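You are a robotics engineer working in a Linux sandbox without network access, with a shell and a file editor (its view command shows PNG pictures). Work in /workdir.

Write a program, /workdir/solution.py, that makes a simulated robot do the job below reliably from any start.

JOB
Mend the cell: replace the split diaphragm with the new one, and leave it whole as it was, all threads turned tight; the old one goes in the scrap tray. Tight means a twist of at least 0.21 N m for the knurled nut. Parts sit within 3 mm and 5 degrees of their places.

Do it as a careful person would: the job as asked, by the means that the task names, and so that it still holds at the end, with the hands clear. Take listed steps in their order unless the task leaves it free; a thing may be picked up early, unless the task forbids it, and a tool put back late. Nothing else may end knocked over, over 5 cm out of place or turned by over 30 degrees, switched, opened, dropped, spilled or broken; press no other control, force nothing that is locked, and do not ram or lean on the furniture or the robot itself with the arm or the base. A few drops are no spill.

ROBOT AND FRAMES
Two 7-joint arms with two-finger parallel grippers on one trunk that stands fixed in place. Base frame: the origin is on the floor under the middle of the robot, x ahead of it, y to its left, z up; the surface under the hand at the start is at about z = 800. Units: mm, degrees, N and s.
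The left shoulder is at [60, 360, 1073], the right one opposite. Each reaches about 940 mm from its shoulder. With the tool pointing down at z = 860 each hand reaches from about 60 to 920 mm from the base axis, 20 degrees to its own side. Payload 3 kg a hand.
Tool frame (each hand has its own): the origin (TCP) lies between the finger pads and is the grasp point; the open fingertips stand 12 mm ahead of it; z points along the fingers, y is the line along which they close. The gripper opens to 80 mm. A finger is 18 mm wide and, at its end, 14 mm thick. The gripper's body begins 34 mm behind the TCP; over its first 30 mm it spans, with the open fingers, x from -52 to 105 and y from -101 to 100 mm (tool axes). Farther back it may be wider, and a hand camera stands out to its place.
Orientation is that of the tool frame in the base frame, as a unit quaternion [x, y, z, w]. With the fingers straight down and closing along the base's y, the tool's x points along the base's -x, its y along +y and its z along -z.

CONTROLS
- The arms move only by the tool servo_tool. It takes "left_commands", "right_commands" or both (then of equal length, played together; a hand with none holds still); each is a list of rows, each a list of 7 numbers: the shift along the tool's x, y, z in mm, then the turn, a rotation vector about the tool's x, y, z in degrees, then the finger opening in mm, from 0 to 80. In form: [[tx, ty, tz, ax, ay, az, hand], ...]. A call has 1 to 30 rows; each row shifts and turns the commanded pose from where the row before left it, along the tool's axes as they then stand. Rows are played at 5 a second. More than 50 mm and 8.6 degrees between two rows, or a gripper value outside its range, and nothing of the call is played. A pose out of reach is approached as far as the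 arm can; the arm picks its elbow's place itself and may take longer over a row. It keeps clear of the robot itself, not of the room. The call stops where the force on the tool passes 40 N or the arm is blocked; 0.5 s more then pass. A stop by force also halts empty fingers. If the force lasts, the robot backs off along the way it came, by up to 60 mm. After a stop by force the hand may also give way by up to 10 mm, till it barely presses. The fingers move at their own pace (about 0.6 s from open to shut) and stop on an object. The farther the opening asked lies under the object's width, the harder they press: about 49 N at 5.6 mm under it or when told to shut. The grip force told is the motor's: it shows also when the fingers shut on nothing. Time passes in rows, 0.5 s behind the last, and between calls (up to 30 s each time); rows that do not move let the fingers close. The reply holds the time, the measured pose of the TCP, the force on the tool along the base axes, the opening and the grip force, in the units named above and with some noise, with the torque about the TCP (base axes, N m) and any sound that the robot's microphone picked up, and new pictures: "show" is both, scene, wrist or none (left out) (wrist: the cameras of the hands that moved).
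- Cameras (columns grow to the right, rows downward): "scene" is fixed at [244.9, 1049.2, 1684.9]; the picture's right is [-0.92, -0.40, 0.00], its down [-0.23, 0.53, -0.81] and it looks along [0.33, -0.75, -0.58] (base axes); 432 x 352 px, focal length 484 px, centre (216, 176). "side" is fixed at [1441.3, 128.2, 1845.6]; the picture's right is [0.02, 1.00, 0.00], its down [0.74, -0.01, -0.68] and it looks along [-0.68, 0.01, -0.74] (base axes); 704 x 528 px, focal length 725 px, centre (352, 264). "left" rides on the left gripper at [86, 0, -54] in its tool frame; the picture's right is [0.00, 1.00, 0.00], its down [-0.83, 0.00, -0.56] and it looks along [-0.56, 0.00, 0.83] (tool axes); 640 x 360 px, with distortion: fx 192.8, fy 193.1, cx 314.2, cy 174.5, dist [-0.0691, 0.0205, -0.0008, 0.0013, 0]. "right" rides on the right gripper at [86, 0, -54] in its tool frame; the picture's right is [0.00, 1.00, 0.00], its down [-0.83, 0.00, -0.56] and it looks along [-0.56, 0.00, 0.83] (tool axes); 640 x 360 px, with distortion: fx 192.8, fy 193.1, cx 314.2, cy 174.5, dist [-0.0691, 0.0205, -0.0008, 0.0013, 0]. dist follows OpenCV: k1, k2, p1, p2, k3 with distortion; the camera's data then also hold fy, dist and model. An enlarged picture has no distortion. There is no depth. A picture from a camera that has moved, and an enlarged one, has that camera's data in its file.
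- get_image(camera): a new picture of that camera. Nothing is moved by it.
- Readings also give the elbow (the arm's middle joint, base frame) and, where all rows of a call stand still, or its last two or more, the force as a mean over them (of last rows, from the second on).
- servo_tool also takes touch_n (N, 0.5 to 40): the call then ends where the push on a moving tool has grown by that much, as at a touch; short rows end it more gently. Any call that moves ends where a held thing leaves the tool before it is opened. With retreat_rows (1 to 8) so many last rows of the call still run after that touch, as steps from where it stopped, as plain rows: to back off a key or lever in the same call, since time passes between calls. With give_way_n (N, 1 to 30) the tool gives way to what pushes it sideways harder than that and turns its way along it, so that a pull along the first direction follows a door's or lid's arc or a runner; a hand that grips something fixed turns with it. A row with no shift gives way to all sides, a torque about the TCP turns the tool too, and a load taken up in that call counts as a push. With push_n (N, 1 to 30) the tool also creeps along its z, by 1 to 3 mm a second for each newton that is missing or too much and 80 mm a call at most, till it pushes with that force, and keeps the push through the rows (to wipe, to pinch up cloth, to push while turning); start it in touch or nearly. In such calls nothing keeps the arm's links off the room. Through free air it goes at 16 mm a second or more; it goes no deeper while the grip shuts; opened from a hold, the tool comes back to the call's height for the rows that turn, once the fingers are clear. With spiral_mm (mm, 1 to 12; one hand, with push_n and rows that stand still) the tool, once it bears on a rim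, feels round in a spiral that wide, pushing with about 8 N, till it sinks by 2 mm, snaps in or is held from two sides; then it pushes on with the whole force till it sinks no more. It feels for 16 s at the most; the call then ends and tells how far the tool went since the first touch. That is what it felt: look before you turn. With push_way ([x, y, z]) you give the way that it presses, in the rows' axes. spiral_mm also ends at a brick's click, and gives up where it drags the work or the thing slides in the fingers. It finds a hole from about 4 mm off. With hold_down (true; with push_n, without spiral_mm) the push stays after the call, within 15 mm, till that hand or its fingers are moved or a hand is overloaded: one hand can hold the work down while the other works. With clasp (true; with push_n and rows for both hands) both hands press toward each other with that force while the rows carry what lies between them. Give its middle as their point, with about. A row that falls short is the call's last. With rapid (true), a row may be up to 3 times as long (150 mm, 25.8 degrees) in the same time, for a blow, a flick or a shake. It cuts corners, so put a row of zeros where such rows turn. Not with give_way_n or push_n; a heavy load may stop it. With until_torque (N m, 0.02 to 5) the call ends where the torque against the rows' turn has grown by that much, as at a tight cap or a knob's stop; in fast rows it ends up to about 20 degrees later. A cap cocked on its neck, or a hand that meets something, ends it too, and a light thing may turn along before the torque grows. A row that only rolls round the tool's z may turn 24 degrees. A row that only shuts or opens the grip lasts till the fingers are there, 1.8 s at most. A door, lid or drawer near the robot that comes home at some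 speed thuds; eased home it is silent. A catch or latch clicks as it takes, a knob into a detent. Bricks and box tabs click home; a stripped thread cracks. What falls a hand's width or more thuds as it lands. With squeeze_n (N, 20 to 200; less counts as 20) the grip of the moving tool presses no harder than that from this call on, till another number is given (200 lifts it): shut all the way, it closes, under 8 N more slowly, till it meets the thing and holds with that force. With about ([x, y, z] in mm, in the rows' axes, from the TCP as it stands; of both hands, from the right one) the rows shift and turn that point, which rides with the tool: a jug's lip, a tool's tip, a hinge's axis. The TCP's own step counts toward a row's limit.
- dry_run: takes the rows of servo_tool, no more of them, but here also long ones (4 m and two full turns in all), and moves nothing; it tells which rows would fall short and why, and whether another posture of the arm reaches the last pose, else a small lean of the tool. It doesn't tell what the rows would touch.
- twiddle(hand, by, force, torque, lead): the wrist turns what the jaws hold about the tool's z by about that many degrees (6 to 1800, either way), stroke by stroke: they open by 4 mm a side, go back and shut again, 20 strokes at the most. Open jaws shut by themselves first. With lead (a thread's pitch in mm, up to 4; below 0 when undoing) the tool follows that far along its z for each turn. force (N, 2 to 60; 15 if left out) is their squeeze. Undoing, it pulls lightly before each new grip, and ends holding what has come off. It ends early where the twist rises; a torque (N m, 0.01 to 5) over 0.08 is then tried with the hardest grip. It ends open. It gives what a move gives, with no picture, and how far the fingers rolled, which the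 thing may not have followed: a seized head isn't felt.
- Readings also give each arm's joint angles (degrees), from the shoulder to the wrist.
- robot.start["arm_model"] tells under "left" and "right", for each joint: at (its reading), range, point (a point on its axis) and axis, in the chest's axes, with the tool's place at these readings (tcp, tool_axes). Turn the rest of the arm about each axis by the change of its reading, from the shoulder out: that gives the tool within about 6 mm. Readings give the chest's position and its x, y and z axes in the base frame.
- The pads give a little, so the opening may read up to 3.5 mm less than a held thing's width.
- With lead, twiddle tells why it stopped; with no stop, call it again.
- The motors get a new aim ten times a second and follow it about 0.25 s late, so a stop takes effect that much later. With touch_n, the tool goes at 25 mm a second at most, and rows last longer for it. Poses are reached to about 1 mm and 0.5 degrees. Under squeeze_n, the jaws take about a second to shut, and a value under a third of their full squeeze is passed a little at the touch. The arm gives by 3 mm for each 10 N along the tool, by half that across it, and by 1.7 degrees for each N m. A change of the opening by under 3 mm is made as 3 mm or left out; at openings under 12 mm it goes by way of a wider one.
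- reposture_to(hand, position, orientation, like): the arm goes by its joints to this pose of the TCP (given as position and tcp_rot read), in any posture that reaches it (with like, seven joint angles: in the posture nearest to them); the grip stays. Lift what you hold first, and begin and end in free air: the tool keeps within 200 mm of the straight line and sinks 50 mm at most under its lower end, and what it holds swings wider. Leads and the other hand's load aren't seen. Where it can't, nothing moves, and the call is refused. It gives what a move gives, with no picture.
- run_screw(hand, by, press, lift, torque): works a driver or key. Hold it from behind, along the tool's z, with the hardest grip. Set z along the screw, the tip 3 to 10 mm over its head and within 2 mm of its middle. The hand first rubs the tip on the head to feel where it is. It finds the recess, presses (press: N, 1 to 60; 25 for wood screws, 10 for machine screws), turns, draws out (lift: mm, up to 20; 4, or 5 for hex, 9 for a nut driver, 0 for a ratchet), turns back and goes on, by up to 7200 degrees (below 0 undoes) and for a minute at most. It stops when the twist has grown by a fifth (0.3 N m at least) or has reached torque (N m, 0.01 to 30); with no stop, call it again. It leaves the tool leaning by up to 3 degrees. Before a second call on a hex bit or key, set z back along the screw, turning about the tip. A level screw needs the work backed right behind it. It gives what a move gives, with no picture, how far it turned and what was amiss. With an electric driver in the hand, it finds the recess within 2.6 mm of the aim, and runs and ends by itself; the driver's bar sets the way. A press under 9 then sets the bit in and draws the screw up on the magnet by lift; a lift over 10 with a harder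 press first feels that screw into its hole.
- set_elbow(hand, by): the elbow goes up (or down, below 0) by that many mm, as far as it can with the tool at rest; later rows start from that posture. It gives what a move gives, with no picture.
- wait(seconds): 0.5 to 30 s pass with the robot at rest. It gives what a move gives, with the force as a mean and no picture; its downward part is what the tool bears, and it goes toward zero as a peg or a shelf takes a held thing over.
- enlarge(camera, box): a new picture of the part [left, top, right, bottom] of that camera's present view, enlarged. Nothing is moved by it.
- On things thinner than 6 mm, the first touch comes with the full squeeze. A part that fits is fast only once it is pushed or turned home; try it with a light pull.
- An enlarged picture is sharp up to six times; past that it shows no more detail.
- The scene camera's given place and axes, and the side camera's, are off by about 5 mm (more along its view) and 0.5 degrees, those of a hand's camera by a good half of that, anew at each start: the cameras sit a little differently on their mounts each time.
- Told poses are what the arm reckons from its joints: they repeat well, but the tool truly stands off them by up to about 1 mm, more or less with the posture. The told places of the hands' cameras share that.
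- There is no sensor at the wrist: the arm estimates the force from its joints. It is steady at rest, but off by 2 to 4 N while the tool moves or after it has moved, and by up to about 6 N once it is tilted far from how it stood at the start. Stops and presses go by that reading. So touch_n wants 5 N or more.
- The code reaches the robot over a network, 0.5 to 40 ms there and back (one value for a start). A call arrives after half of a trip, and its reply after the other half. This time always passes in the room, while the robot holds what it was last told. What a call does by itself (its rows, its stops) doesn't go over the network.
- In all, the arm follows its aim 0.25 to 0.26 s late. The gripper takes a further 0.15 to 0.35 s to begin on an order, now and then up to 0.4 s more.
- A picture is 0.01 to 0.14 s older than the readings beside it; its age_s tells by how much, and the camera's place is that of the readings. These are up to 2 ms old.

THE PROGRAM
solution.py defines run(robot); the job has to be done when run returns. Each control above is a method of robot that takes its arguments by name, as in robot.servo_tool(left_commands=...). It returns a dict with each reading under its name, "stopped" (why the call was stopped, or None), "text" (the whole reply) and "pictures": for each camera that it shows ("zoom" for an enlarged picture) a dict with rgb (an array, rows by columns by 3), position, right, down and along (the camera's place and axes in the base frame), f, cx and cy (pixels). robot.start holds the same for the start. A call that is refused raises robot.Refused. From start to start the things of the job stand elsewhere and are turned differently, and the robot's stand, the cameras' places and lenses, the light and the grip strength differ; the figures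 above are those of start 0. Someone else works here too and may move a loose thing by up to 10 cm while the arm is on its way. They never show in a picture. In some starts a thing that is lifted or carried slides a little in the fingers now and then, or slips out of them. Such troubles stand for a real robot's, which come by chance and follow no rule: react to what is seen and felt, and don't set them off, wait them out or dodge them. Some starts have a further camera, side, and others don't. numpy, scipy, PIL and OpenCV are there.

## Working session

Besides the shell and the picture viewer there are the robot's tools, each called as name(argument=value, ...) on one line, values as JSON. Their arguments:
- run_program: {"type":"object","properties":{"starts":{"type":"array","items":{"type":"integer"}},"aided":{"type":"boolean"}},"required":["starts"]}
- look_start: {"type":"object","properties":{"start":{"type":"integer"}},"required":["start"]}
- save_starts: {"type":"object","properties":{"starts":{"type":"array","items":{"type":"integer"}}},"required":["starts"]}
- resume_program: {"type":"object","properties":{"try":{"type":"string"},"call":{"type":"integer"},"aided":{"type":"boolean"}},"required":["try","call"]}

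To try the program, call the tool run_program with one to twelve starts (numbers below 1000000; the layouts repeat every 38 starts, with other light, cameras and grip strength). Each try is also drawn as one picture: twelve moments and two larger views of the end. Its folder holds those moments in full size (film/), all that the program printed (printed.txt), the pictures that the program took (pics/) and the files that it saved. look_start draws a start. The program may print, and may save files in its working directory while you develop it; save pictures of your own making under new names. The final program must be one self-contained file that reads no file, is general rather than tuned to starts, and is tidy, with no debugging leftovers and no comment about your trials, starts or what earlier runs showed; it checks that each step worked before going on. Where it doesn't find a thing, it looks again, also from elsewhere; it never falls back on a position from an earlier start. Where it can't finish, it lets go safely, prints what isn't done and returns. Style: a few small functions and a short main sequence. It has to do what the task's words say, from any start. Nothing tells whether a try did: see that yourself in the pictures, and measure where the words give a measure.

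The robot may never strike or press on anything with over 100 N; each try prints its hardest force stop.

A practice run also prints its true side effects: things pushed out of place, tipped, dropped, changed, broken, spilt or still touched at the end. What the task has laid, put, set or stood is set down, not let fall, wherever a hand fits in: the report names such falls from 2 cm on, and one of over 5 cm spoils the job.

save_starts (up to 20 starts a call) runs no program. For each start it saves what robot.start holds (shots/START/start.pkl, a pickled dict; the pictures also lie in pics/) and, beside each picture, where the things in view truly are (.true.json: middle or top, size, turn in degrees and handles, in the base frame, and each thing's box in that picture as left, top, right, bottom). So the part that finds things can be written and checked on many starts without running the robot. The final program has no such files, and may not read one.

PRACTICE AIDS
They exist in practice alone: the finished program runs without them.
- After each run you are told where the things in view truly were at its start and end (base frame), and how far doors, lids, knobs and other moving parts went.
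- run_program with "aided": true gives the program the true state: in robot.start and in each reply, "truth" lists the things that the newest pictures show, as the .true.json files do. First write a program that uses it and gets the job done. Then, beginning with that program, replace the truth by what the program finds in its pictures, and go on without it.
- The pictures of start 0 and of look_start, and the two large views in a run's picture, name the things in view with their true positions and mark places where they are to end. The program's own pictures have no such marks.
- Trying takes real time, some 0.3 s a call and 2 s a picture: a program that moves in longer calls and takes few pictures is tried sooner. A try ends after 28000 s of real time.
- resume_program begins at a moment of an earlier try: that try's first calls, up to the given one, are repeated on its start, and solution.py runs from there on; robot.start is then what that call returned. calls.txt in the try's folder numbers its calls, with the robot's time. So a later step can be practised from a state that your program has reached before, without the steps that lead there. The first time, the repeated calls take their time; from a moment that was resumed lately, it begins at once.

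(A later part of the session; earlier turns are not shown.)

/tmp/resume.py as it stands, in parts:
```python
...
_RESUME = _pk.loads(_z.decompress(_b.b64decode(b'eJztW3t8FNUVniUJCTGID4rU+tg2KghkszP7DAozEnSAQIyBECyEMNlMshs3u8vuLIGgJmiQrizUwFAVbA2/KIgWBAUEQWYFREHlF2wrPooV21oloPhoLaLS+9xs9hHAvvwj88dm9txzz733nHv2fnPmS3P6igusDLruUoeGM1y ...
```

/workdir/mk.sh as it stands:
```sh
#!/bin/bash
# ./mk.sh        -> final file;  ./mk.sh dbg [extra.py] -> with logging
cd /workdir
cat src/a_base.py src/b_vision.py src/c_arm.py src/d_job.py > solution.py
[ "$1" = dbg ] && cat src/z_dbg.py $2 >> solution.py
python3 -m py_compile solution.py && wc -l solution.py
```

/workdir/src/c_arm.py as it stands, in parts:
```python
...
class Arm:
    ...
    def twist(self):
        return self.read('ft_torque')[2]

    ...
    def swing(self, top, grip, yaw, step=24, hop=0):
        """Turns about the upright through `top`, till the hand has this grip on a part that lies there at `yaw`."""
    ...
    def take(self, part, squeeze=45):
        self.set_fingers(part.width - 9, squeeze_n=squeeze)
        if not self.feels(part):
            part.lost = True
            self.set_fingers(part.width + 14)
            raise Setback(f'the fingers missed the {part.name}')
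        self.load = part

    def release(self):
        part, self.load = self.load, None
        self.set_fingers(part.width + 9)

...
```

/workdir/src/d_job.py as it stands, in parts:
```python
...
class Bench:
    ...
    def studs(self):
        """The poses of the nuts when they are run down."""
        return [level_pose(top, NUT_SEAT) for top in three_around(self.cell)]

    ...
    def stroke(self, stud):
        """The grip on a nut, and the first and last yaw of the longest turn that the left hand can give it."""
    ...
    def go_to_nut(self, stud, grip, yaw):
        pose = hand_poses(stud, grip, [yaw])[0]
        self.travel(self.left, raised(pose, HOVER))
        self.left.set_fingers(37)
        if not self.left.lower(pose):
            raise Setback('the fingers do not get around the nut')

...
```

run_program(starts=[781,782,783,784,785,786,787,788,790,791,792,794])

```text
start 781: the program ran to its end; ended at 933 s after 544 calls; force stops 0; side effects: none; picture: runs/037_start781/film.png
truly, at the start (base frame, mm): new diaphragm middle [490.0, 70.0, 805.0], turned 50.0 degrees; clamp flange middle [687.0, 75.0, 869.0], turned -90.0 degrees; knurled nut middle [727.0, 75.0, 876.0], turned -90.0 degrees; knurled nut middle [646.0, 28.0, 876.0], turned -90.0 degrees; knurled nut middle [647.0, 122.0, 876.0], turned -90.0 degrees; split diaphragm middle [673.0, 75.0, 852.0], turned -90.0 degrees; scrap tray top [698.0, -143.0, 803.0], turned -118.0 degrees; scrap tray middle [698.0, -143.0, 815.0], turned -118.0 degrees
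truly, at the end (base frame, mm): new diaphragm middle [673.0, 75.0, 852.0], turned 85.0 degrees; clamp flange middle [687.0, 75.0, 869.0], turned -90.0 degrees; knurled nut middle [727.0, 75.0, 876.0], turned -60.0 degrees; knurled nut middle [646.0, 28.0, 876.0], turned -72.0 degrees; knurled nut middle [647.0, 122.0, 876.0], turned -73.0 degrees; split diaphragm middle [700.0, -143.0, 809.0], turned -123.0 degrees; scrap tray top [699.0, -143.0, 803.0], turned -118.0 degrees; retest tray middle [601.0, -570.0, 817.0], turned -92.0 degrees
A nut is tight: it withstood 0.42 N m.
A nut is tight: it withstood 0.38 N m.
A nut is tight: it withstood 0.41 N m.
The cell is mended.

start 782: the program ran to its end; ended at 915 s after 547 calls; force stops 0; side effects: none; picture: runs/037_start782/film.png
truly, at the start (base frame, mm): new diaphragm middle [505.0, -74.0, 805.0], turned 134.0 degrees; clamp flange middle [656.0, 77.0, 869.0], turned -92.0 degrees; knurled nut middle [697.0, 76.0, 876.0], turned -92.0 degrees; knurled nut middle [615.0, 31.0, 876.0], turned -92.0 degrees; knurled nut middle [617.0, 125.0, 876.0], turned -92.0 degrees; split diaphragm middle [643.0, 77.0, 852.0], turned -92.0 degrees; scrap tray top [671.0, -132.0, 803.0], turned -163.0 degrees; scrap tray middle [671.0, -132.0, 815.0], turned -163.0 degrees; leaflet middle [949.0, 203.0, 933.0], turned -93.0 degrees
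truly, at the end (base frame, mm): new diaphragm middle [643.0, 77.0, 852.0], turned -179.0 degrees; clamp flange middle [656.0, 76.0, 869.0], turned -91.0 degrees; knurled nut middle [697.0, 76.0, 876.0], turned -73.0 degrees; knurled nut middle [615.0, 31.0, 876.0], turned -71.0 degrees; knurled nut middle [617.0, 125.0, 876.0], turned -72.0 degrees; split diaphragm middle [672.0, -131.0, 809.0], turned -110.0 degrees; scrap tray top [672.0, -132.0, 803.0], turned -163.0 degrees; retest tray middle [555.0, -566.0, 817.0], turned -94.0 degrees
A try to screw a nut on failed: the nut is not where it was expected.
A nut is tight: it withstood 0.42 N m.
A nut is tight: it withstood 0.46 N m.
A nut is tight: it withstood 0.41 N m.
The cell is mended.

start 783: the program ran to its end; ended at 901 s after 533 calls; force stops 0; side effects: none; picture: runs/037_start783/film.png
truly, at the start (base frame, mm): new diaphragm middle [692.0, 99.0, 805.0], turned 112.0 degrees; clamp flange middle [636.0, 226.0, 869.0], turned -85.0 degrees; knurled nut middle [677.0, 230.0, 876.0], turned -85.0 degrees; knurled nut middle [601.0, 175.0, 876.0], turned -85.0 degrees; knurled nut middle [592.0, 269.0, 876.0], turned -85.0 degrees; split diaphragm middle [623.0, 225.0, 852.0], turned -85.0 degrees; scrap tray top [529.0, -51.0, 803.0], turned 7.0 degrees; scrap tray middle [529.0, -51.0, 815.0], turned 7.0 degrees
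truly, at the end (base frame, mm): new diaphragm middle [623.0, 225.0, 852.0], turned -178.0 degrees; clamp flange middle [637.0, 227.0, 869.0], turned -85.0 degrees; knurled nut middle [677.0, 230.0, 876.0], turned -60.0 degrees; knurled nut middle [601.0, 175.0, 876.0], turned -76.0 degrees; knurled nut middle [592.0, 269.0, 876.0], turned -61.0 degrees; split diaphragm middle [529.0, -50.0, 809.0], turned -118.0 degrees; scrap tray top [529.0, -51.0, 803.0], turned 7.0 degrees; retest tray middle [615.0, -424.0, 817.0], turned -87.0 degrees
A nut is tight: it withstood 0.46 N m.
A nut is tight: it withstood 0.42 N m.
A nut is tight: it withstood 0.44 N m.
The cell is mended.

start 784: the program ran to its end; ended at 979 s after 549 calls; force stops 0; side effects: none; picture: runs/037_start784/film.png
truly, at the start (base frame, mm): new diaphragm middle [685.0, 56.0, 805.0], turned -45.0 degrees; clamp flange middle [796.0, 234.0, 869.0], turned -87.0 degrees; knurled nut middle [836.0, 236.0, 876.0], turned -87.0 degrees; knurled nut middle [758.0, 186.0, 876.0], turned -87.0 degrees; knurled nut middle [753.0, 279.0, 876.0], turned -87.0 degrees; split diaphragm middle [782.0, 234.0, 852.0], turned -87.0 degrees; scrap tray top [779.0, -97.0, 803.0], turned -87.0 degrees; scrap tray middle [779.0, -97.0, 815.0], turned -87.0 degrees
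truly, at the end (base frame, mm): new diaphragm middle [782.0, 234.0, 852.0], turned -20.0 degrees; clamp flange middle [795.0, 234.0, 869.0], turned -87.0 degrees; knurled nut middle [836.0, 236.0, 876.0], turned -37.0 degrees; knurled nut middle [758.0, 186.0, 876.0], turned -54.0 degrees; knurled nut middle [753.0, 279.0, 876.0], turned -49.0 degrees; split diaphragm middle [779.0, -95.0, 809.0], turned -113.0 degrees; scrap tray top [779.0, -97.0, 803.0], turned -87.0 degrees
truly, parts that move: lab balance tare button slides from 0 (shut) to 2 (open) mm: -0 at the start, -0 to -0 on the way, -0 at the end
A try to lay the nut aside failed: the nut slipped out of the fingers.
A try to fit the flange failed: the flange slipped out of the fingers.
A nut is tight: it withstood 0.47 N m.
A nut is tight: it withstood 0.42 N m.
A nut is tight: it withstood 0.48 N m.
The cell is mended.

start 785: the program ran to its end; ended at 881 s after 510 calls; force stops 0; side effects: none; picture: runs/037_start785/film.png
truly, at the start (base frame, mm): new diaphragm middle [541.0, -110.0, 805.0], turned -116.0 degrees; clamp flange middle [704.0, 174.0, 869.0], turned -92.0 degrees; knurled nut middle [744.0, 173.0, 876.0], turned -92.0 degrees; knurled nut middle [662.0, 129.0, 876.0], turned -92.0 degrees; knurled nut middle [665.0, 222.0, 876.0], turned -92.0 degrees; split diaphragm middle [691.0, 175.0, 852.0], turned -92.0 degrees; scrap tray top [687.0, -50.0, 803.0], turned 54.0 degrees; scrap tray middle [687.0, -50.0, 815.0], turned 54.0 degrees; retest tray middle [597.0, -468.0, 817.0], turned -94.0 degrees
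truly, at the end (base frame, mm): new diaphragm middle [690.0, 175.0, 852.0], turned -79.0 degrees; clamp flange middle [704.0, 174.0, 869.0], turned -92.0 degrees; knurled nut middle [744.0, 173.0, 876.0], turned -59.0 degrees; knurled nut middle [662.0, 129.0, 876.0], turned -70.0 degrees; knurled nut middle [665.0, 222.0, 876.0], turned -65.0 degrees; split diaphragm middle [688.0, -50.0, 809.0], turned -67.0 degrees; scrap tray top [687.0, -50.0, 803.0], turned 54.0 degrees; retest tray middle [597.0, -468.0, 817.0], turned -94.0 degrees
A nut is tight: it withstood 0.43 N m.
A nut is tight: it withstood 0.40 N m.
A nut is tight: it withstood 0.43 N m.
The cell is mended.

start 786: the program ran to its end; ended at 884 s after 502 calls; force stops 0; side effects: none; picture: runs/037_start786/film.png
truly, at the start (base frame, mm): new diaphragm middle [488.0, 191.0, 805.0], turned 128.0 degrees; clamp flange middle [655.0, 129.0, 869.0], turned -83.0 degrees; knurled nut middle [696.0, 134.0, 876.0], turned -83.0 degrees; knurled nut middle [621.0, 78.0, 876.0], turned -83.0 degrees; knurled nut middle [610.0, 171.0, 876.0], turned -83.0 degrees; split diaphragm middle [642.0, 128.0, 852.0], turned -83.0 degrees; scrap tray top [660.0, -202.0, 803.0], turned -83.0 degrees; scrap tray middle [660.0, -202.0, 815.0], turned -83.0 degrees; leaflet middle [857.0, 274.0, 933.0], turned -79.0 degrees
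truly, at the end (base frame, mm): new diaphragm middle [643.0, 128.0, 852.0], turned 97.0 degrees; clamp flange middle [656.0, 129.0, 869.0], turned -83.0 degrees; knurled nut middle [696.0, 134.0, 876.0], turned -60.0 degrees; knurled nut middle [621.0, 78.0, 876.0], turned -57.0 degrees; knurled nut middle [610.0, 171.0, 876.0], turned -59.0 degrees; split diaphragm middle [660.0, -202.0, 809.0], turned -84.0 degrees; scrap tray top [660.0, -202.0, 803.0], turned -83.0 degrees; retest tray middle [646.0, -521.0, 817.0], turned -85.0 degrees
truly, parts that move: lab balance tare button slides from 0 (shut) to 2 (open) mm: -0 at the start, -0 to -0 on the way, -0 at the end
A nut is tight: it withstood 0.44 N m.
A nut is tight: it withstood 0.49 N m.
A nut is tight: it withstood 0.41 N m.
The cell is mended.

start 787: the program ran to its end; ended at 940 s after 527 calls; force stops 0; side effects: none; picture: runs/037_start787/film.png
truly, at the start (base frame, mm): new diaphragm middle [820.0, -61.0, 805.0], turned 1.0 degrees; clamp flange middle [746.0, 68.0, 869.0], turned -88.0 degrees; knurled nut middle [787.0, 69.0, 876.0], turned -88.0 degrees; knurled nut middle [708.0, 20.0, 876.0], turned -88.0 degrees; knurled nut middle [704.0, 113.0, 876.0], turned -88.0 degrees; split diaphragm middle [733.0, 67.0, 852.0], turned -88.0 degrees; scrap tray top [726.0, -263.0, 803.0], turned -88.0 degrees; scrap tray middle [726.0, -263.0, 815.0], turned -88.0 degrees
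truly, at the end (base frame, mm): new diaphragm middle [733.0, 68.0, 852.0], turned -55.0 degrees; clamp flange middle [746.0, 68.0, 869.0], turned -87.0 degrees; knurled nut middle [787.0, 69.0, 876.0], turned -65.0 degrees; knurled nut middle [708.0, 20.0, 876.0], turned -68.0 degrees; knurled nut middle [704.0, 113.0, 876.0], turned -69.0 degrees; split diaphragm middle [726.0, -265.0, 809.0], turned -94.0 degrees; scrap tray top [726.0, -263.0, 803.0], turned -88.0 degrees
truly, parts that move: lab balance tare button slides from 0 (shut) to 2 (open) mm: -0 at the start, -0 to -0 on the way, -0 at the end
A nut is tight: it withstood 0.45 N m.
A nut is tight: it withstood 0.37 N m.
A nut is tight: it withstood 0.38 N m.
The cell is mended.

start 788: the program ran to its end; ended at 918 s after 528 calls; force stops 0; side effects: none; picture: runs/037_start788/film.png
truly, at the start (base frame, mm): new diaphragm middle [572.0, 106.0, 805.0], turned 30.0 degrees; clamp flange middle [735.0, 75.0, 869.0], turned -96.0 degrees; knurled nut middle [776.0, 70.0, 876.0], turned -96.0 degrees; knurled nut middle [690.0, 33.0, 876.0], turned -96.0 degrees; knurled nut middle [700.0, 126.0, 876.0], turned -96.0 degrees; split diaphragm middle [722.0, 76.0, 852.0], turned -96.0 degrees; scrap tray top [743.0, -157.0, 803.0], turned 1.0 degrees; scrap tray middle [743.0, -157.0, 815.0], turned 1.0 degrees
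truly, at the end (base frame, mm): new diaphragm middle [722.0, 77.0, 852.0], turned 54.0 degrees; clamp flange middle [736.0, 75.0, 869.0], turned -96.0 degrees; knurled nut middle [776.0, 70.0, 876.0], turned -72.0 degrees; knurled nut middle [690.0, 33.0, 876.0], turned -80.0 degrees; knurled nut middle [700.0, 126.0, 876.0], turned -63.0 degrees; split diaphragm middle [743.0, -157.0, 809.0], turned -113.0 degrees; scrap tray top [743.0, -156.0, 803.0], turned 1.0 degrees; retest tray middle [579.0, -557.0, 817.0], turned -98.0 degrees
A try to fit the flange failed: the flange slipped out of the fingers.
A nut is tight: it withstood 0.47 N m.
A nut is tight: it withstood 0.43 N m.
A nut is tight: it withstood 0.44 N m.
The cell is mended.

start 790: the program ran to its end; ended at 872 s after 507 calls; force stops 0; side effects: none; picture: runs/037_start790/film.png
truly, at the start (base frame, mm): new diaphragm middle [607.0, 58.0, 805.0], turned 33.0 degrees; clamp flange middle [738.0, 80.0, 869.0], turned -96.0 degrees; knurled nut middle [779.0, 76.0, 876.0], turned -96.0 degrees; knurled nut middle [693.0, 39.0, 876.0], turned -96.0 degrees; knurled nut middle [704.0, 131.0, 876.0], turned -96.0 degrees; split diaphragm middle [725.0, 82.0, 852.0], turned -96.0 degrees; scrap tray top [668.0, -244.0, 803.0], turned -96.0 degrees; scrap tray middle [668.0, -244.0, 815.0], turned -96.0 degrees; retest tray middle [583.0, -551.0, 817.0], turned -98.0 degrees
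truly, at the end (base frame, mm): new diaphragm middle [725.0, 82.0, 852.0], turned -29.0 degrees; clamp flange middle [739.0, 81.0, 869.0], turned -96.0 degrees; knurled nut middle [779.0, 76.0, 876.0], turned -68.0 degrees; knurled nut middle [693.0, 39.0, 876.0], turned -77.0 degrees; knurled nut middle [704.0, 131.0, 876.0], turned -69.0 degrees; split diaphragm middle [669.0, -243.0, 809.0], turned -101.0 degrees; scrap tray top [668.0, -244.0, 803.0], turned -96.0 degrees; retest tray middle [583.0, -551.0, 817.0], turned -98.0 degrees
truly, parts that move: lab balance tare button slides from 0 (shut) to 2 (open) mm: -0 at the start, -0 to -0 on the way, -0 at the end
A nut is tight: it withstood 0.42 N m.
A nut is tight: it withstood 0.39 N m.
A nut is tight: it withstood 0.46 N m.
The cell is mended.

start 791: the program ran to its end; ended at 961 s after 615 calls; force stops 0; side effects: none; picture: runs/037_start791/film.png
truly, at the start (base frame, mm): new diaphragm middle [681.0, -168.0, 805.0], turned 151.0 degrees; clamp flange middle [640.0, -22.0, 869.0], turned -95.0 degrees; knurled nut middle [680.0, -26.0, 876.0], turned -95.0 degrees; knurled nut middle [596.0, -65.0, 876.0], turned -95.0 degrees; knurled nut middle [604.0, 28.0, 876.0], turned -95.0 degrees; split diaphragm middle [627.0, -21.0, 852.0], turned -95.0 degrees; scrap tray top [525.0, -289.0, 803.0], turned -90.0 degrees; scrap tray middle [525.0, -289.0, 815.0], turned -90.0 degrees
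truly, at the end (base frame, mm): new diaphragm middle [627.0, -21.0, 852.0], turned 105.0 degrees; clamp flange middle [640.0, -22.0, 869.0], turned -95.0 degrees; knurled nut middle [680.0, -26.0, 876.0], turned -69.0 degrees; knurled nut middle [596.0, -65.0, 876.0], turned -70.0 degrees; knurled nut middle [604.0, 28.0, 876.0], turned -73.0 degrees; split diaphragm middle [525.0, -291.0, 809.0], turned -93.0 degrees; scrap tray top [525.0, -289.0, 803.0], turned -90.0 degrees; retest tray middle [501.0, -657.0, 817.0], turned -97.0 degrees; scrap tray middle [525.0, -289.0, 815.0], turned -90.0 degrees
A try to screw a nut on failed: the nut does not go home.
A try to tighten a nut failed: a nut does not come tight.
A nut is tight: it withstood 0.42 N m.
A nut is tight: it withstood 0.41 N m.
A nut is tight: it withstood 0.53 N m.
The cell is mended.

start 792: the program ran to its end; ended at 954 s after 536 calls; force stops 0; side effects: none; picture: runs/037_start792/film.png
truly, at the start (base frame, mm): new diaphragm middle [834.0, -62.0, 805.0], turned -133.0 degrees; clamp flange middle [755.0, 111.0, 869.0], turned -86.0 degrees; knurled nut middle [796.0, 115.0, 876.0], turned -86.0 degrees; knurled nut middle [719.0, 62.0, 876.0], turned -86.0 degrees; knurled nut middle [711.0, 155.0, 876.0], turned -86.0 degrees; split diaphragm middle [742.0, 110.0, 852.0], turned -86.0 degrees; scrap tray top [664.0, -132.0, 803.0], turned -34.0 degrees; scrap tray middle [664.0, -132.0, 815.0], turned -34.0 degrees; retest tray middle [722.0, -538.0, 817.0], turned -88.0 degrees
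truly, at the end (base frame, mm): new diaphragm middle [741.0, 110.0, 852.0], turned 116.0 degrees; clamp flange middle [755.0, 111.0, 869.0], turned -86.0 degrees; knurled nut middle [796.0, 115.0, 876.0], turned -66.0 degrees; knurled nut middle [719.0, 62.0, 876.0], turned -76.0 degrees; knurled nut middle [711.0, 155.0, 876.0], turned -68.0 degrees; split diaphragm middle [665.0, -132.0, 809.0], turned -158.0 degrees; scrap tray top [664.0, -132.0, 803.0], turned -34.0 degrees
A try to fit the new diaphragm failed: the fingers missed the new diaphragm.
A nut is tight: it withstood 0.42 N m.
A nut is tight: it withstood 0.48 N m.
A nut is tight: it withstood 0.35 N m.
The cell is mended.

start 794: the program ran to its end; ended at 928 s after 534 calls; force stops 0; side effects: none; picture: runs/037_start794/film.png
truly, at the start (base frame, mm): new diaphragm middle [468.0, 223.0, 805.0], turned 172.0 degrees; clamp flange middle [662.0, 214.0, 869.0], turned -89.0 degrees; knurled nut middle [703.0, 215.0, 876.0], turned -89.0 degrees; knurled nut middle [623.0, 166.0, 876.0], turned -89.0 degrees; knurled nut middle [621.0, 260.0, 876.0], turned -89.0 degrees; split diaphragm middle [649.0, 214.0, 852.0], turned -89.0 degrees; scrap tray top [563.0, -83.0, 803.0], turned -141.0 degrees; scrap tray middle [563.0, -83.0, 815.0], turned -141.0 degrees
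truly, at the end (base frame, mm): new diaphragm middle [649.0, 214.0, 852.0], turned -156.0 degrees; clamp flange middle [663.0, 214.0, 869.0], turned -89.0 degrees; knurled nut middle [703.0, 215.0, 876.0], turned -51.0 degrees; knurled nut middle [623.0, 166.0, 876.0], turned -68.0 degrees; knurled nut middle [621.0, 260.0, 876.0], turned -42.0 degrees; split diaphragm middle [564.0, -84.0, 809.0], turned -86.0 degrees; scrap tray top [564.0, -83.0, 803.0], turned -141.0 degrees; retest tray middle [593.0, -433.0, 817.0], turned -91.0 degrees
A try to fit the new diaphragm failed: the new diaphragm is not where it was expected.
A nut is tight: it withstood 0.39 N m.
A nut is tight: it withstood 0.45 N m.
A nut is tight: it withstood 0.38 N m.
The cell is mended.
```

```bash
cd /workdir && cat ev.sh sb.sh sl.sh; cp -r src old/src_037; for r in 782 791 792 794; do echo "== $r"; ./sb.sh 037_start$r 6 8 210; done
```

```text
#!/bin/bash
# ./ev.sh RUN FROM N [w]: the events of a log
grep -nE "TRUTH|LIKELY|DROP|SIGHT|SETBACK|BACK|FELT|reposture|=====" /workdir/runs/$1/log.txt | awk -F: -v f=${2:-0} '$1>=f' | head -${3:-40} | sed -e "s/ q 0\.\([0-9]*\)/ q\1%/" -e "s/array//g" -e "s/'[a-z ]*', //g" -e "s/\([0-9]\)\.[0-9]* *\([],  ]\)/\1\2/g; s/  */ /g" -e "s/, /,/g" -e "s/\[ /[/g; s/ \]/]/g" -e "s/[()]//g" | cut -c1-${4:-170}
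#!/bin/bash
# ./sb.sh RUN BEFORE AFTER [width]: the log round each setback
grep -n -B$2 -A$3 "SETBACK" /workdir/runs/$1/log.txt | sed -e "s/stopped in row \([0-9]*\) ([a-z]* hand): /STOP r\1 /" -e "s/the force on the tool changed by as much as was asked.*/touch/" -e "s/'//g" -e "s/, /,/g" -e "s/  */ /g" -e "s/ T \[[^]]*\]//" | cut -c1-${4:-200}
#!/bin/bash
# ./sl.sh RUN FROM TO [width]: lines of the log
sed -n "$2,$3p" /workdir/runs/$1/log.txt | sed -e "s/stopped in row \([0-9]*\) ([a-z]* hand): /STOP r\1 /" -e "s/the force on the tool changed by as much as was asked.*/touch/" -e "s/'//g" -e "s/, /,/g" -e "s/  */ /g" -e "s/ T \[[^]]*\]//" -e "s/.stops so far.*//" | cut -c1-${4:-170}
== 782
247- 458.9 #241 l 5 {} p [641.9,77.8,942.7] F [-0.2,-0.8,-1.3] o 57.6 0.1 j [22,25,4,104,-2,51,25] 
248- 458.9 SIGHT #242 flange 1 near [643.26 77.38 879. ] -> OK mid [643.21 77.19 868.68] tilt [ 0. -129.] yaw -2 q64% e12 []
249- 458.9 ===== screw a nut on call 242
250- 462.1 #243 l 11 {} p [574.2,227.8,884.3] F [0.5,-1.4,-0.3] o 57.6 0.2 j [12,14,3,131,-2,35,-5] 
251- 463.0 #244 l 1 {} p [574.1,227.8,884.4] F [0.5,-1.4,-0.3] o 41.6 0.0 j [12,14,3,131,-2,35,-5] 
252- 463.0 SIGHT #245 nut 1 near [573.42 227.48 820.24] -> NONE mid [570.23 240.19 812.02] tilt [ 0. -99.] yaw -21 q3% e0 []
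253: 463.0 SETBACK the nut is not where it was expected
254- 464.2 #246 l 1 {} p [574.1,227.9,884.5] F [0.5,-1.4,-0.3] o 79.6 0.0 j [12,14,3,131,-2,35,-5] 
255- 465.0 #247 r 1 {} p [378.3,-502.9,1129.9] F [1.8,-2.1,-0.2] o 80.0 0.1 j [-8,-39,-13,145,-9,73,-16] 
256- 468.1 #248 l 13 {} p [474.1,227.4,1099.7] F [0.3,-0.5,-0.6] o 79.6 0.0 j [11,-21,6,136,3,64,16] 
257- 468.1 TRUTH []
258- 468.1 LIKELY #249 nut [array([485.76,206.38,810. ]),array([641.76,-20.12,810. ]),array([599.76, 21.88,865. ])]
259- 471.3 #250 l 10 {rapid: True} p [485.4,207.1,940.8] F [-0.2,-1.0,-0.4] o 79.6 0.0 j [8,-4,12,145,2,39,44] 
260- 474.1 #252 l 11 {rapid: True} p [485.8,206.3,940.8] F [1.1,-1.2,-0.2] o 79.6 0.1 j [12,-4,8,145,1,39,-46] 
261- 474.1 SIGHT #253 nut 2 near [485.76 206.38 816. ] -> OK mid [485.5 205.88 809.99] tilt [ 1. 166.] yaw 99 q89% e14 rival 26 8.0 []
== 791
314- 583.7 #306 l 5 {touch_n: 8} p [604.5,27.8,915.2] F [-0.2,-0.3,-0.8] o 26.2 34.0 j [60,30,-31,106,20,50,75] 
315- 585.4 #307 l 3 {touch_n: 8} p [604.5,28.6,907.8] F [-0.2,-0.5,-0.2] o 25.9 41.7 j [60,30,-31,106,20,49,74] 
316- 586.3 #308 l 2 {touch_n: 8} p [604.5,27.9,902.5] F [0.4,-0.1,0.6] o 25.9 41.2 j [60,31,-31,106,20,48,74] 
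317- 587.7 #309 l 7 {touch_n: 8} p [604.1,28.0,900.3] F [0.7,0.1,2.5] o 25.9 41.5 j [59,31,-31,106,20,48,74] STOP r5 touch
318- 589.6 #310 l 8 {touch_n: 20} p [604.1,28.0,900.2] F [0.6,0.4,2.6] o 25.9 40.7 j [59,31,-30,107,20,48,74] STOP r7 touch
319- 591.7 #311 l 8 {touch_n: 32} p [604.1,27.4,933.3] F [-0.1,-1.3,-1.8] o 25.9 41.2 j [60,28,-32,106,18,51,76] 
320: 591.7 SETBACK the nut does not go home
321- 591.7 SIGHT #312 nut 1 near [604.24 28.25 929. ] -> OK mid [604.41 27.44 916.34] tilt [ 0. -57.] yaw 56 q80% e9 []
322- 593.3 #313 l 4 {touch_n: 8} p [604.0,27.6,918.4] F [0.5,-0.3,-1.4] o 25.9 40.9 j [60,29,-31,106,18,50,76] 
323- 594.4 #314 l 3 {touch_n: 8} p [604.2,28.6,910.3] F [0.4,-0.2,-1.2] o 25.9 40.6 j [59,30,-31,106,19,49,75] 
324- 595.3 #315 l 2 {touch_n: 8} p [604.0,28.3,906.4] F [0.1,0.1,0.9] o 25.9 40.9 j [59,30,-30,106,19,49,75] 
325- 597.2 #316 l 7 {touch_n: 8} p [604.2,27.8,900.7] F [0.5,-1.2,0.1] o 25.9 40.8 j [59,31,-30,106,19,48,75] STOP r7 touch
326- 602.3 #317 l 23 {rapid: True} p [604.0,28.3,899.6] F [-1.2,2.0,2.8] o 25.9 41.2 j [15,28,18,107,-11,47,-176] 
327- 603.5 #318 l 1 {} p [604.0,28.0,898.5] F [-1.7,0.2,-0.7] o 37.0 0.0 j [15,29,18,107,-11,47,-176] 
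328- 605.0 #319 l 5 {} p [603.8,27.9,957.9] F [0.7,-0.7,-1.2] o 37.0 0.1 j [14,23,20,105,-9,53,-177] 
--
500- 848.3 #489 l 1 {} p [680.6,-25.6,893.0] F [0.0,0.0,-1.6] o 26.6 35.7 j [26,44,8,80,-7,57,-168] 
501- 849.0 #490 l 1 {} p [680.6,-25.6,893.0] F [-0.5,-0.5,-2.8] o 26.6 36.2 j [27,44,7,80,-6,56,-172] 
502- 849.7 #491 l 1 {} p [680.6,-25.6,893.0] F [0.6,1.3,-2.1] o 26.6 35.4 j [26,44,8,80,-6,56,-174] 
503- 850.4 #492 l 1 {} p [680.6,-25.6,893.0] F [1.1,-0.3,-2.5] o 26.6 35.8 j [26,44,8,80,-7,57,-178] 
504- 851.1 #493 l 1 {} p [680.6,-25.6,893.0] F [0.0,-0.3,-2.6] o 26.6 35.9 j [25,44,9,80,-7,57,-180] 
505- 853.0 #494 l 1 {} p [680.9,-25.6,893.6] F [0.2,-1.0,-0.1] o 36.7 0.1 j [25,44,9,80,-7,57,-180] 
506: 853.0 SETBACK a nut does not come tight
507- 857.1 #495 l 18 {rapid: True} p [681.0,-25.6,928.8] F [0.2,-1.3,1.0] o 36.7 0.0 j [53,45,-30,78,23,63,32] 
508- 857.9 #496 l 1 {} p [680.9,-25.6,928.9] F [0.2,-1.4,0.9] o 36.7 0.0 j [53,45,-30,78,23,63,32] 
509- 859.6 #497 l 6 {touch_n: 8} p [680.3,-25.6,905.6] F [0.4,0.3,-0.2] o 36.7 0.1 j [53,47,-29,79,24,60,32] 
510- 860.7 #498 l 3 {touch_n: 8} p [681.3,-24.6,897.5] F [1.4,0.4,0.0] o 36.7 0.1 j [53,47,-29,79,24,60,32] 
511- 861.6 #499 l 2 {touch_n: 8} p [681.3,-26.1,893.6] F [0.4,0.2,-0.1] o 36.7 0.0 j [53,48,-28,79,24,59,32] 
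512- 862.3 #500 l 1 {} p [681.3,-26.0,893.4] F [-0.7,0.2,1.0] o 36.7 0.1 j [52,48,-28,79,24,59,29] 
513- 863.0 #501 l 1 {} p [681.3,-25.4,893.5] F [0.8,-0.5,-0.5] o 36.7 0.1 j [52,47,-27,79,23,59,26] 
514- 863.8 #502 l 1 {} p [681.0,-25.6,894.7] F [0.9,-0.3,1.2] o 36.7 0.1 j [52,47,-27,79,22,59,24] 
== 792
214- 437.6 SIGHT #210 new diaphragm 1 near [833.7 -62.65 811.14] -> OK mid [833.75 -62.23 805.19] tilt [ 0. -164.] yaw 4 q96% e8 []
215- 440.5 #211 r 11 {touch_n: 8} p [830.7,-62.1,827.3] F [-0.7,1.8,0.5] o 68.0 0.1 j [18,69,8,47,-18,55,45] 
216- 441.6 #212 r 3 {touch_n: 8} p [831.0,-61.2,819.1] F [0.1,2.4,0.4] o 68.0 0.1 j [19,70,8,46,-18,55,45] 
217- 442.6 #213 r 2 {touch_n: 8} p [831.9,-62.1,816.8] F [0.3,2.8,1.4] o 68.0 0.1 j [19,71,8,46,-18,55,44] 
218- 443.7 #214 r 1 {squeeze_n: 45} p [831.3,-62.0,815.6] F [-0.2,2.7,1.3] o 44.9 0.0 j [19,71,8,46,-18,55,45] 
219- 444.8 #215 r 1 {} p [831.3,-62.0,815.6] F [-0.1,2.5,1.3] o 68.0 0.1 j [19,71,8,46,-18,55,45] 
220: 444.8 SETBACK the fingers missed the new diaphragm
221- 446.0 #216 l 1 {} p [380.1,504.3,1130.0] F [1.8,-2.0,-0.3] o 79.9 0.1 j [-4,-40,-17,145,-11,74,-14] 
222- 447.1 #217 r 1 {} p [831.3,-62.0,815.6] F [-0.1,2.7,1.4] o 79.9 0.1 j [19,71,8,46,-18,55,45] 
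223- 453.1 #218 r 27 {} p [380.4,-503.3,1131.5] F [0.2,1.7,-0.7] o 79.9 0.1 j [-12,-38,-10,145,-6,73,-18] 
224- 458.1 #219 l 21 {} p [703.7,-43.4,1102.2] F [-0.1,-1.0,1.5] o 79.9 0.0 j [27,47,11,43,-8,90,35] 
225- 458.1 TRUTH []
226- 458.1 LIKELY #220 new diaphragm [array([747.54,-38.58,805.5 ]),array([ 992.04,-107.58, 805.5 ]),array([1002.54,-136.08, 805.5 ])]
227- 461.2 #221 l 10 {rapid: True} p [747.8,-38.8,935.0] F [1.4,-0.3,-1.0] o 79.9 0.1 j [27,60,8,45,-7,75,47] 
228- 463.8 #223 l 10 {rapid: True} p [747.6,-39.2,936.4] F [-0.6,1.0,-0.2] o 79.9 0.1 j [22,61,19,45,-17,76,-40] 
== 794
205- 406.4 SIGHT #201 split diaphragm 1 near [563.77 -83.66 814. ] -> OK mid [563.98 -83.81 809.84] tilt [ 0. 131.] yaw 7 q79% e6 []
206- 409.1 #202 l 10 {rapid: True} p [564.4,-84.1,990.8] F [-1.4,0.1,0.7] o 63.0 0.0 j [29,27,15,94,-8,60,5] 
207- 409.1 ===== fit the new diaphragm call 203
208- 413.1 #204 l 16 {} p [468.4,222.6,874.0] F [-0.2,0.5,0.8] o 63.0 0.0 j [13,2,5,151,0,27,-1] 
209- 414.1 #205 l 1 {} p [468.2,222.7,874.0] F [-0.2,0.4,0.8] o 68.0 0.1 j [14,2,5,151,0,27,-1] 
210- 414.1 SIGHT #206 new diaphragm 1 near [467.8 222.55 811.74] -> NONE mid [475.3 208.66 808.4 ] tilt [ 1. 157.] yaw 181 q5% e0 []
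211: 414.1 SETBACK the new diaphragm is not where it was expected
212- 415.1 #207 l 1 {} p [468.3,222.6,874.0] F [-0.2,0.4,0.7] o 80.0 0.2 j [14,2,5,151,0,27,-1] 
213- 415.8 #208 r 1 {} p [380.7,-504.3,1130.2] F [-0.5,0.2,0.8] o 80.0 0.0 j [1,-40,-21,145,-14,74,-11] 
214- 418.9 #209 l 13 {} p [368.2,221.0,1100.9] F [-0.6,0.5,0.7] o 80.0 0.0 j [13,-40,10,150,6,69,18] 
215- 418.9 TRUTH []
216- 418.9 LIKELY #210 new diaphragm [array([421.27,140.25,805.5 ]),array([626.77,216.75,860.5 ]),array([602.77,183.75,860.5 ])]
217- 422.4 #211 l 12 {} p [420.7,139.5,936.2] F [-0.6,0.5,0.4] o 80.0 0.1 j [10,-9,23,151,6,38,41] 
218- 423.3 #213 set_elbow l p [420.7,139.5,936.4] F [-0.5,0.5,0.4] j [10,-9,23,151,6,38,41]
219- 425.8 #214 l 10 {rapid: True} p [421.6,141.0,936.0] F [-0.8,-0.7,-0.9] o 80.0 0.0 j [18,-9,14,151,3,37,-48] 
```

View /workdir/runs/037_start791/film.png

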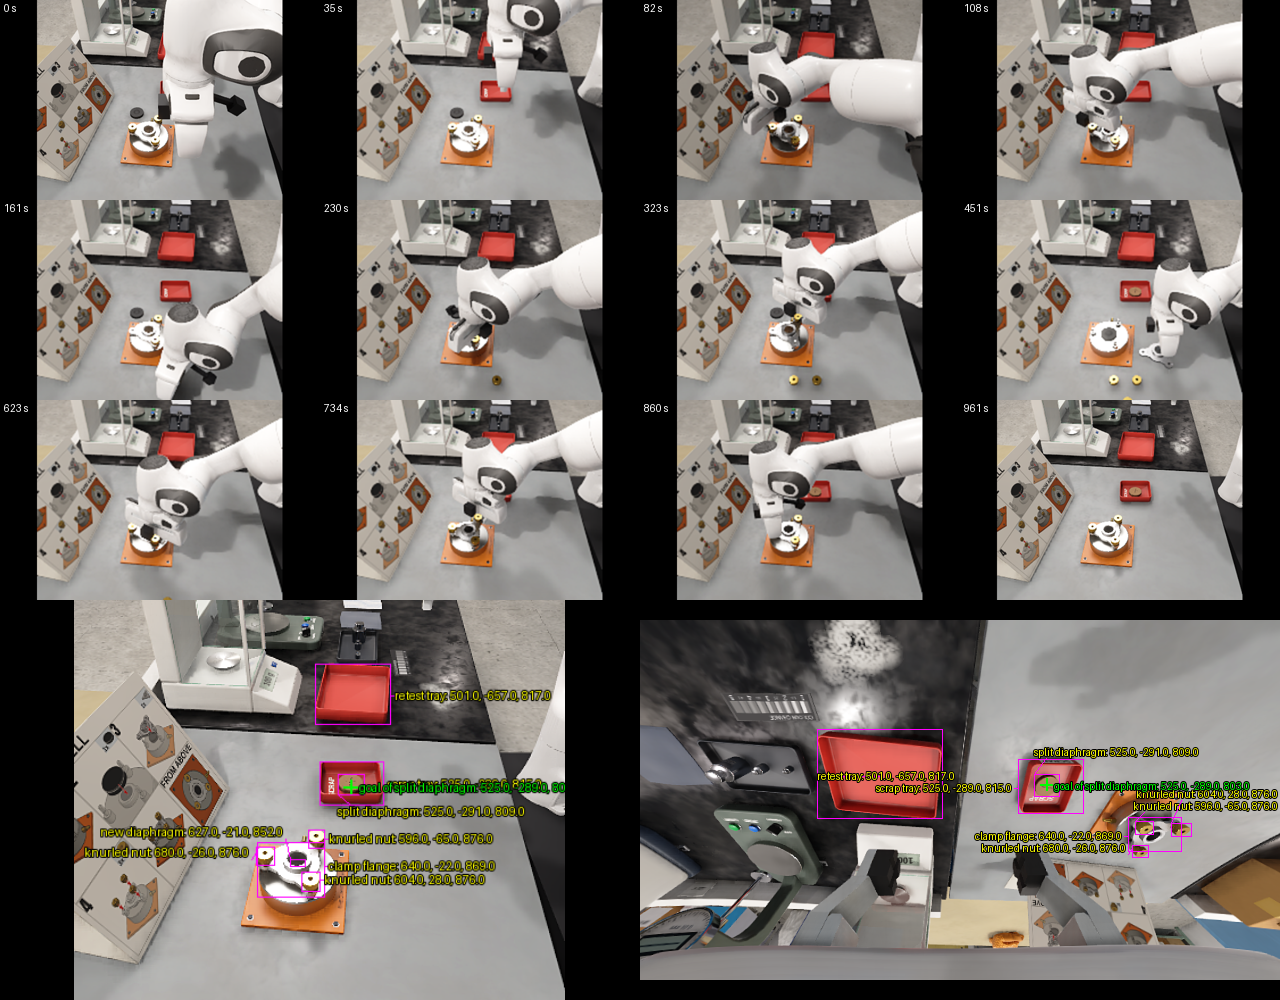

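```bash
cd /workdir && cat tw.py; python3 tw.py 037_start784 037_start792 037_start794 037_start791 2>&1 | cut -c1-330; for r in 784 788; do echo "== $r"; ./sb.sh 037_start$r 3 1 260; done; grep -il "thud\|crack" runs/037_*/log.txt
```

```text
import re,sys,numpy as np
for run in sys.argv[1:]:
    log=open(f'runs/{run}/log.txt').read()
    for part in log.split('===== tighten a nut')[1:]:
        segs=part.split("{'squeeze_n': 200}")
        for pre,seg in zip(segs,segs[1:]):
            f=lambda s:re.findall(r'T \[([^\]]*)\] o ([\d.]+) ([\d.]+) j',s)
            I=[float(t.split(',')[2]) for t,o,g in f(pre)[-8:]]; T=[]
            for t,o,g in f(seg):
                if float(o)>30: break
                T.append(float(t.split(',')[2]))
            T=np.array(T[1:])-np.mean(I)
            print(run[9:],'idle %.2f sd %.2f'%(np.mean(I),np.std(I)),'n',len(T),'mean %.2f'%T.mean(),'best3 %.2f'%np.convolve(T,[1/3]*3,'valid').max(),'grip',f(seg)[1][2], ' '.join('%d'%round(100*t) for t in T[:34]) if len(T)>45 else '')
784 idle 0.08 sd 0.07 n 17 mean 0.29 best3 0.57 grip 47.2 
784 idle 0.13 sd 0.06 n 27 mean 0.22 best3 0.47 grip 38.8 
784 idle 0.10 sd 0.06 n 14 mean 0.31 best3 0.56 grip 38.6 
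792 idle 0.21 sd 0.09 n 19 mean 0.22 best3 0.51 grip 32.8 
792 idle 0.25 sd 0.06 n 14 mean 0.33 best3 0.58 grip 38.0 
792 idle 0.23 sd 0.06 n 27 mean 0.18 best3 0.39 grip 37.6 
794 idle 0.05 sd 0.03 n 24 mean 0.19 best3 0.43 grip 27.9 
794 idle -0.02 sd 0.02 n 18 mean 0.29 best3 0.55 grip 33.7 
794 idle 0.00 sd 0.05 n 26 mean 0.21 best3 0.40 grip 29.5 
791 idle 0.07 sd 0.09 n 68 mean -0.04 best3 0.10 grip 35.7 -13 -2 -2 -3 15 -4 -22 -12 -13 2 8 -17 -14 4 -4 0 -4 6 6 -20 1 -19 4 -9 16 3 -17 15 31 -28 7 -12 -1 -13
791 idle 0.08 sd 0.05 n 32 mean 0.13 best3 0.46 grip 34.2 
791 idle 0.10 sd 0.10 n 23 mean 0.22 best3 0.41 grip 36.1 
791 idle 0.01 sd 0.12 n 20 mean 0.30 best3 0.57 grip 34.1 
== 784
72- 152.4 #74 l 6 {touch_n: 10} p [835.4,235.7,916.5] F [-0.4,0.6,-1.2] o 27.0 42.0 j [16,57,-14,54,12,70,86] 
73- 152.4 ===== lay the nut aside call 74
74- 157.7 #75 l 23 {rapid: True} p [681.5,372.6,858.3] F [-0.2,-0.8,1.1] o 18.2 0.1 j [0,29,-2,111,1,40,-13] STOP r22 the held thing left the tool; the commanded pose is now the 
75: 157.7 SETBACK the nut slipped out of the fingers
76- 158.8 #76 l 1 {} p [681.6,372.8,858.3] F [-0.2,-0.8,1.0] o 79.6 0.1 j [0,29,-2,111,1,40,-13] 
--
258- 512.7 #251 l 1 {squeeze_n: 45} p [590.5,331.5,824.8] F [-1.2,-0.7,2.2] o 47.5 42.6 j [3,22,0,131,0,27,0] 
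259- 515.0 #252 l 9 {touch_n: 20} p [590.5,331.3,860.1] F [1.0,-0.2,-2.0] o 47.5 43.0 j [3,17,0,131,0,32,0] 
260- 517.1 #253 l 19 {} p [630.4,310.2,917.7] F [0.2,-0.6,0.3] o 38.6 0.1 j [4,16,0,122,0,42,3] STOP r9 the held thing left the tool; the commanded pose is now the 
261: 517.1 SETBACK the flange slipped out of the fingers
262- 518.7 #254 l 1 {} p [630.3,310.3,918.0] F [0.1,-0.7,0.2] o 80.0 0.1 j [4,16,0,122,0,42,3] 
== 788
239- 451.7 #233 l 2 {touch_n: 8} p [732.5,324.9,824.2] F [-0.2,0.6,-0.4] o 62.4 0.1 j [3,40,0,98,0,42,6] 
240- 452.8 #234 l 1 {squeeze_n: 45} p [732.5,324.8,824.1] F [0.1,0.7,-0.2] o 47.6 41.7 j [3,40,0,98,0,42,6] 
241- 454.1 #235 l 9 {touch_n: 20} p [731.9,325.2,845.8] F [0.5,-0.1,-0.5] o 38.5 0.1 j [3,38,0,98,0,44,6] STOP r5 the held thing left the tool; the commanded pose is now the 
242: 454.1 SETBACK the flange slipped out of the fingers
243- 455.7 #236 l 1 {} p [731.9,325.3,844.9] F [1.0,0.3,-0.3] o 79.6 0.0 j [3,38,0,98,0,44,6] 
```

```bash
cd /workdir && cat exp_t1.py exp_grip.py rs.sh; ls runs/037_start784 | head -40; ls runs | head -30; grep -n "===== tighten" runs/037_start784/log.txt
```

```text
def _ny(bench, stud):
    r = bench.left.robot.get_image(camera='left')
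    return [(t['centre'][2], t['yaw']) for t in r.get('truth') or [] if 'nut' in t['name'] and np.hypot(*(np.array(t['centre'][:2]) - stud[:2])) < 20]
_plan0 = _plan
def _plan(bench):
    for i, s in enumerate(_plan0(bench)):
        if i <= _RESUME['index']: yield s
    arm = bench.left
    def profile(stud, grip, begin, n, squeeze=200):
        arm.take(bench.nuts[0], squeeze)
        _log('PROF shut', arm.read('ft_torque'), arm.read('opening'), arm.read('gripper_force'), _ny(bench, stud))
        for k in range(1, n + 1):
            arm.swing(stud, grip, begin - 3 * k, step=6)
            _log('PROF %5.1f' % (arm.pose()[5] - begin), 'T', arm.read('ft_torque'), 'o', arm.read('opening'), arm.read('gripper_force'), _ny(bench, stud) if k % 2 == 0 else '')
        tw = arm.release()
        _log('PROF open', tw, arm.read('ft_torque'), _ny(bench, stud))
    def a():
        stud = bench.studs()[0]; grip, first, last = bench.stroke(stud)
        begin = min(last, first + 190)
        bench.go_to_nut(stud, grip, begin)
        _log('PROF start', _ny(bench, stud))
        profile(stud, grip, begin, 26)
    yield 'a', a
    def b():
        stud = bench.studs()[1]; grip, first, last = bench.stroke(stud)
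        begin = min(last, first + 190)
        bench.go_to_nut(stud, grip, begin)
        _log('TWID start', _ny(bench, stud))
        for torque in (0.25, 0.3, 0.3, 0.35, 0.5):
            r = arm.reading = arm.robot.twiddle(hand='left', by=60, force=30, torque=torque, lead=1.25)
            _log('TWID', torque, r['time_s'], r['left_position'], arm.pose()[5] - begin, r['left_opening'], r['stopped'], {k: r[k] for k in r if not k.startswith(('left', 'right', 'chest', 'truth', 'text', 'pictures'))}, _ny(bench, stud))
            arm.aim = arm.pose(); arm.gap = 37
            arm.swing(stud, grip, begin, hop=4)
    yield 'b', b
    def c():
        stud = bench.studs()[2]; grip = nominal_grip(0, 11)
        radial = np.degrees(np.arctan2(*(stud - bench.cell)[1::-1]))
        mid = min(radial + 180 * np.arange(-3, 4), key=lambda y: abs(y - arm.bearing(stud) + 40))
        bench.go_to_nut(stud, grip, mid + 30)
        _log('PROF start', _ny(bench, stud))
        profile(stud, grip, mid + 30, 20)
    yield 'c', c

_plan0 = _plan
def _plan(bench):
    steps = _plan0(bench)
    yield next(steps); yield next(steps)
    def cup():
        arm, grip = bench.choose_grip(bench.new, [bench.new.pose], bench.arms, (0,))
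        yaw, _ = bench.rate(arm, bench.new, bench.new.pose, grip)
        pose = hand_poses(bench.new.pose, grip, [yaw])[0]
        bench.travel(arm, raised(pose, 60)); arm.set_fingers(68); arm.lower(pose)
        for squeeze in (45, 200):
            for gap in (45, 45, 45, 47, 47, 47, 47, 47, 49, 49):
                _log('ASK', gap, squeeze)
                arm.set_fingers(gap, squeeze_n=squeeze); arm.play([[0, 0, 0, 0, 0, 0, gap]] * 4); arm.set_fingers(68)
        arm.move(raised(pose, 60))
    def over():
        stud, nut = bench.studs()[1], bench.nuts[1]
        arm, (grip, first, last) = bench.left, bench.stroke(stud)
        begin = first + 190
        bench.go_to_nut(stud, grip, begin)
        arm.take(nut, 200)
        for yaw in begin - np.arange(3, 60, 3): arm.swing(stud, grip, yaw)
        arm.release()
    yield 'cup', cup
    yield 'over', over
#!/bin/bash
# ./rs.sh RUN CALL [extra.py]: a debug build that goes on from a saved state
cd /workdir
python3 -c "
import base64,zlib,sys
print('import base64 as _b, zlib as _z\n_RESUME = _pk.loads(_z.decompress(_b.b64decode(%r)))' % base64.b64encode(zlib.compress(open('runs/$1/state_$2.pkl','rb').read())))" > /tmp/resume.py
./mk.sh dbg "/tmp/resume.py $3"
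calls.txt
film
film.png
log.txt
pics
printed.txt
solution.py
state_119.pkl
state_126.pkl
state_162.pkl
state_169.pkl
state_18.pkl
state_184.pkl
state_221.pkl
state_244.pkl
state_278.pkl
state_334.pkl
state_38.pkl
state_391.pkl
state_444.pkl
state_477.pkl
state_519.pkl
state_548.pkl
state_74.pkl
state_83.pkl
views.pkl
003_start10
004_start10
005_start10
006_start10
007_start10
008_start10
009_start0
009_start1
009_start11
009_start12
009_start2
009_start3
009_start4
009_start5
009_start6
009_start7
009_start8
009_start9
010_start10
011_start0
011_start12
011_start9
012_start30
013_start0
013_start12
013_start23
014_start0
015_start0
016_start1
016_start10
456: 883.0 ===== tighten a nut call 444
490: 913.6 ===== tighten a nut call 477
533: 948.6 ===== tighten a nut call 519
```

```bash
cd /workdir && cat > exp_t2.py <<'E'
def _ny(bench, stud):
    r = bench.left.robot.get_image(camera='left')
    return [(t['centre'][2], t['yaw']) for t in r.get('truth') or [] if 'nut' in t['name'] and np.hypot(*(np.array(t['centre'][:2]) - stud[:2])) < 20]
_plan0 = _plan
def _plan(bench):
    for i, s in enumerate(_plan0(bench)):
        if i <= _RESUME['index']: yield s
    arm = bench.left
    def profile(i, ways):
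        stud = bench.studs()[i]; grip, first, last = bench.stroke(stud)
        yaw = (first + last) / 2
        bench.go_to_nut(stud, grip, yaw)
        for way in ways:
            idle = []
            for k in range(5):
                yaw += 3 * way; arm.swing(stud, grip, yaw); idle.append(arm.twist())
            idle = np.mean(idle)
            out = ['nut %d way %d idle %.2f %s' % (i, way, idle, _ny(bench, stud))]
            arm.take(bench.nuts[0], 200)
            for k in range(5):
                T = []
                for _ in range(4):
                    yaw += 3 * way; arm.swing(stud, grip, yaw); T.append(arm.twist() - idle)
                out.append('%s %s' % (np.round(T, 2), _ny(bench, stud)))
            arm.release()
            out.append('after %s' % _ny(bench, stud))
            print('\n   '.join(out))
    yield 'a', lambda: profile(1, (-1, 1, -1))
    yield 'b', lambda: profile(2, (1, -1))
    yield 'c', lambda: profile(0, (1, -1))
E
./rs.sh 037_start784 548 exp_t2.py
```

```text
1445 solution.py
```

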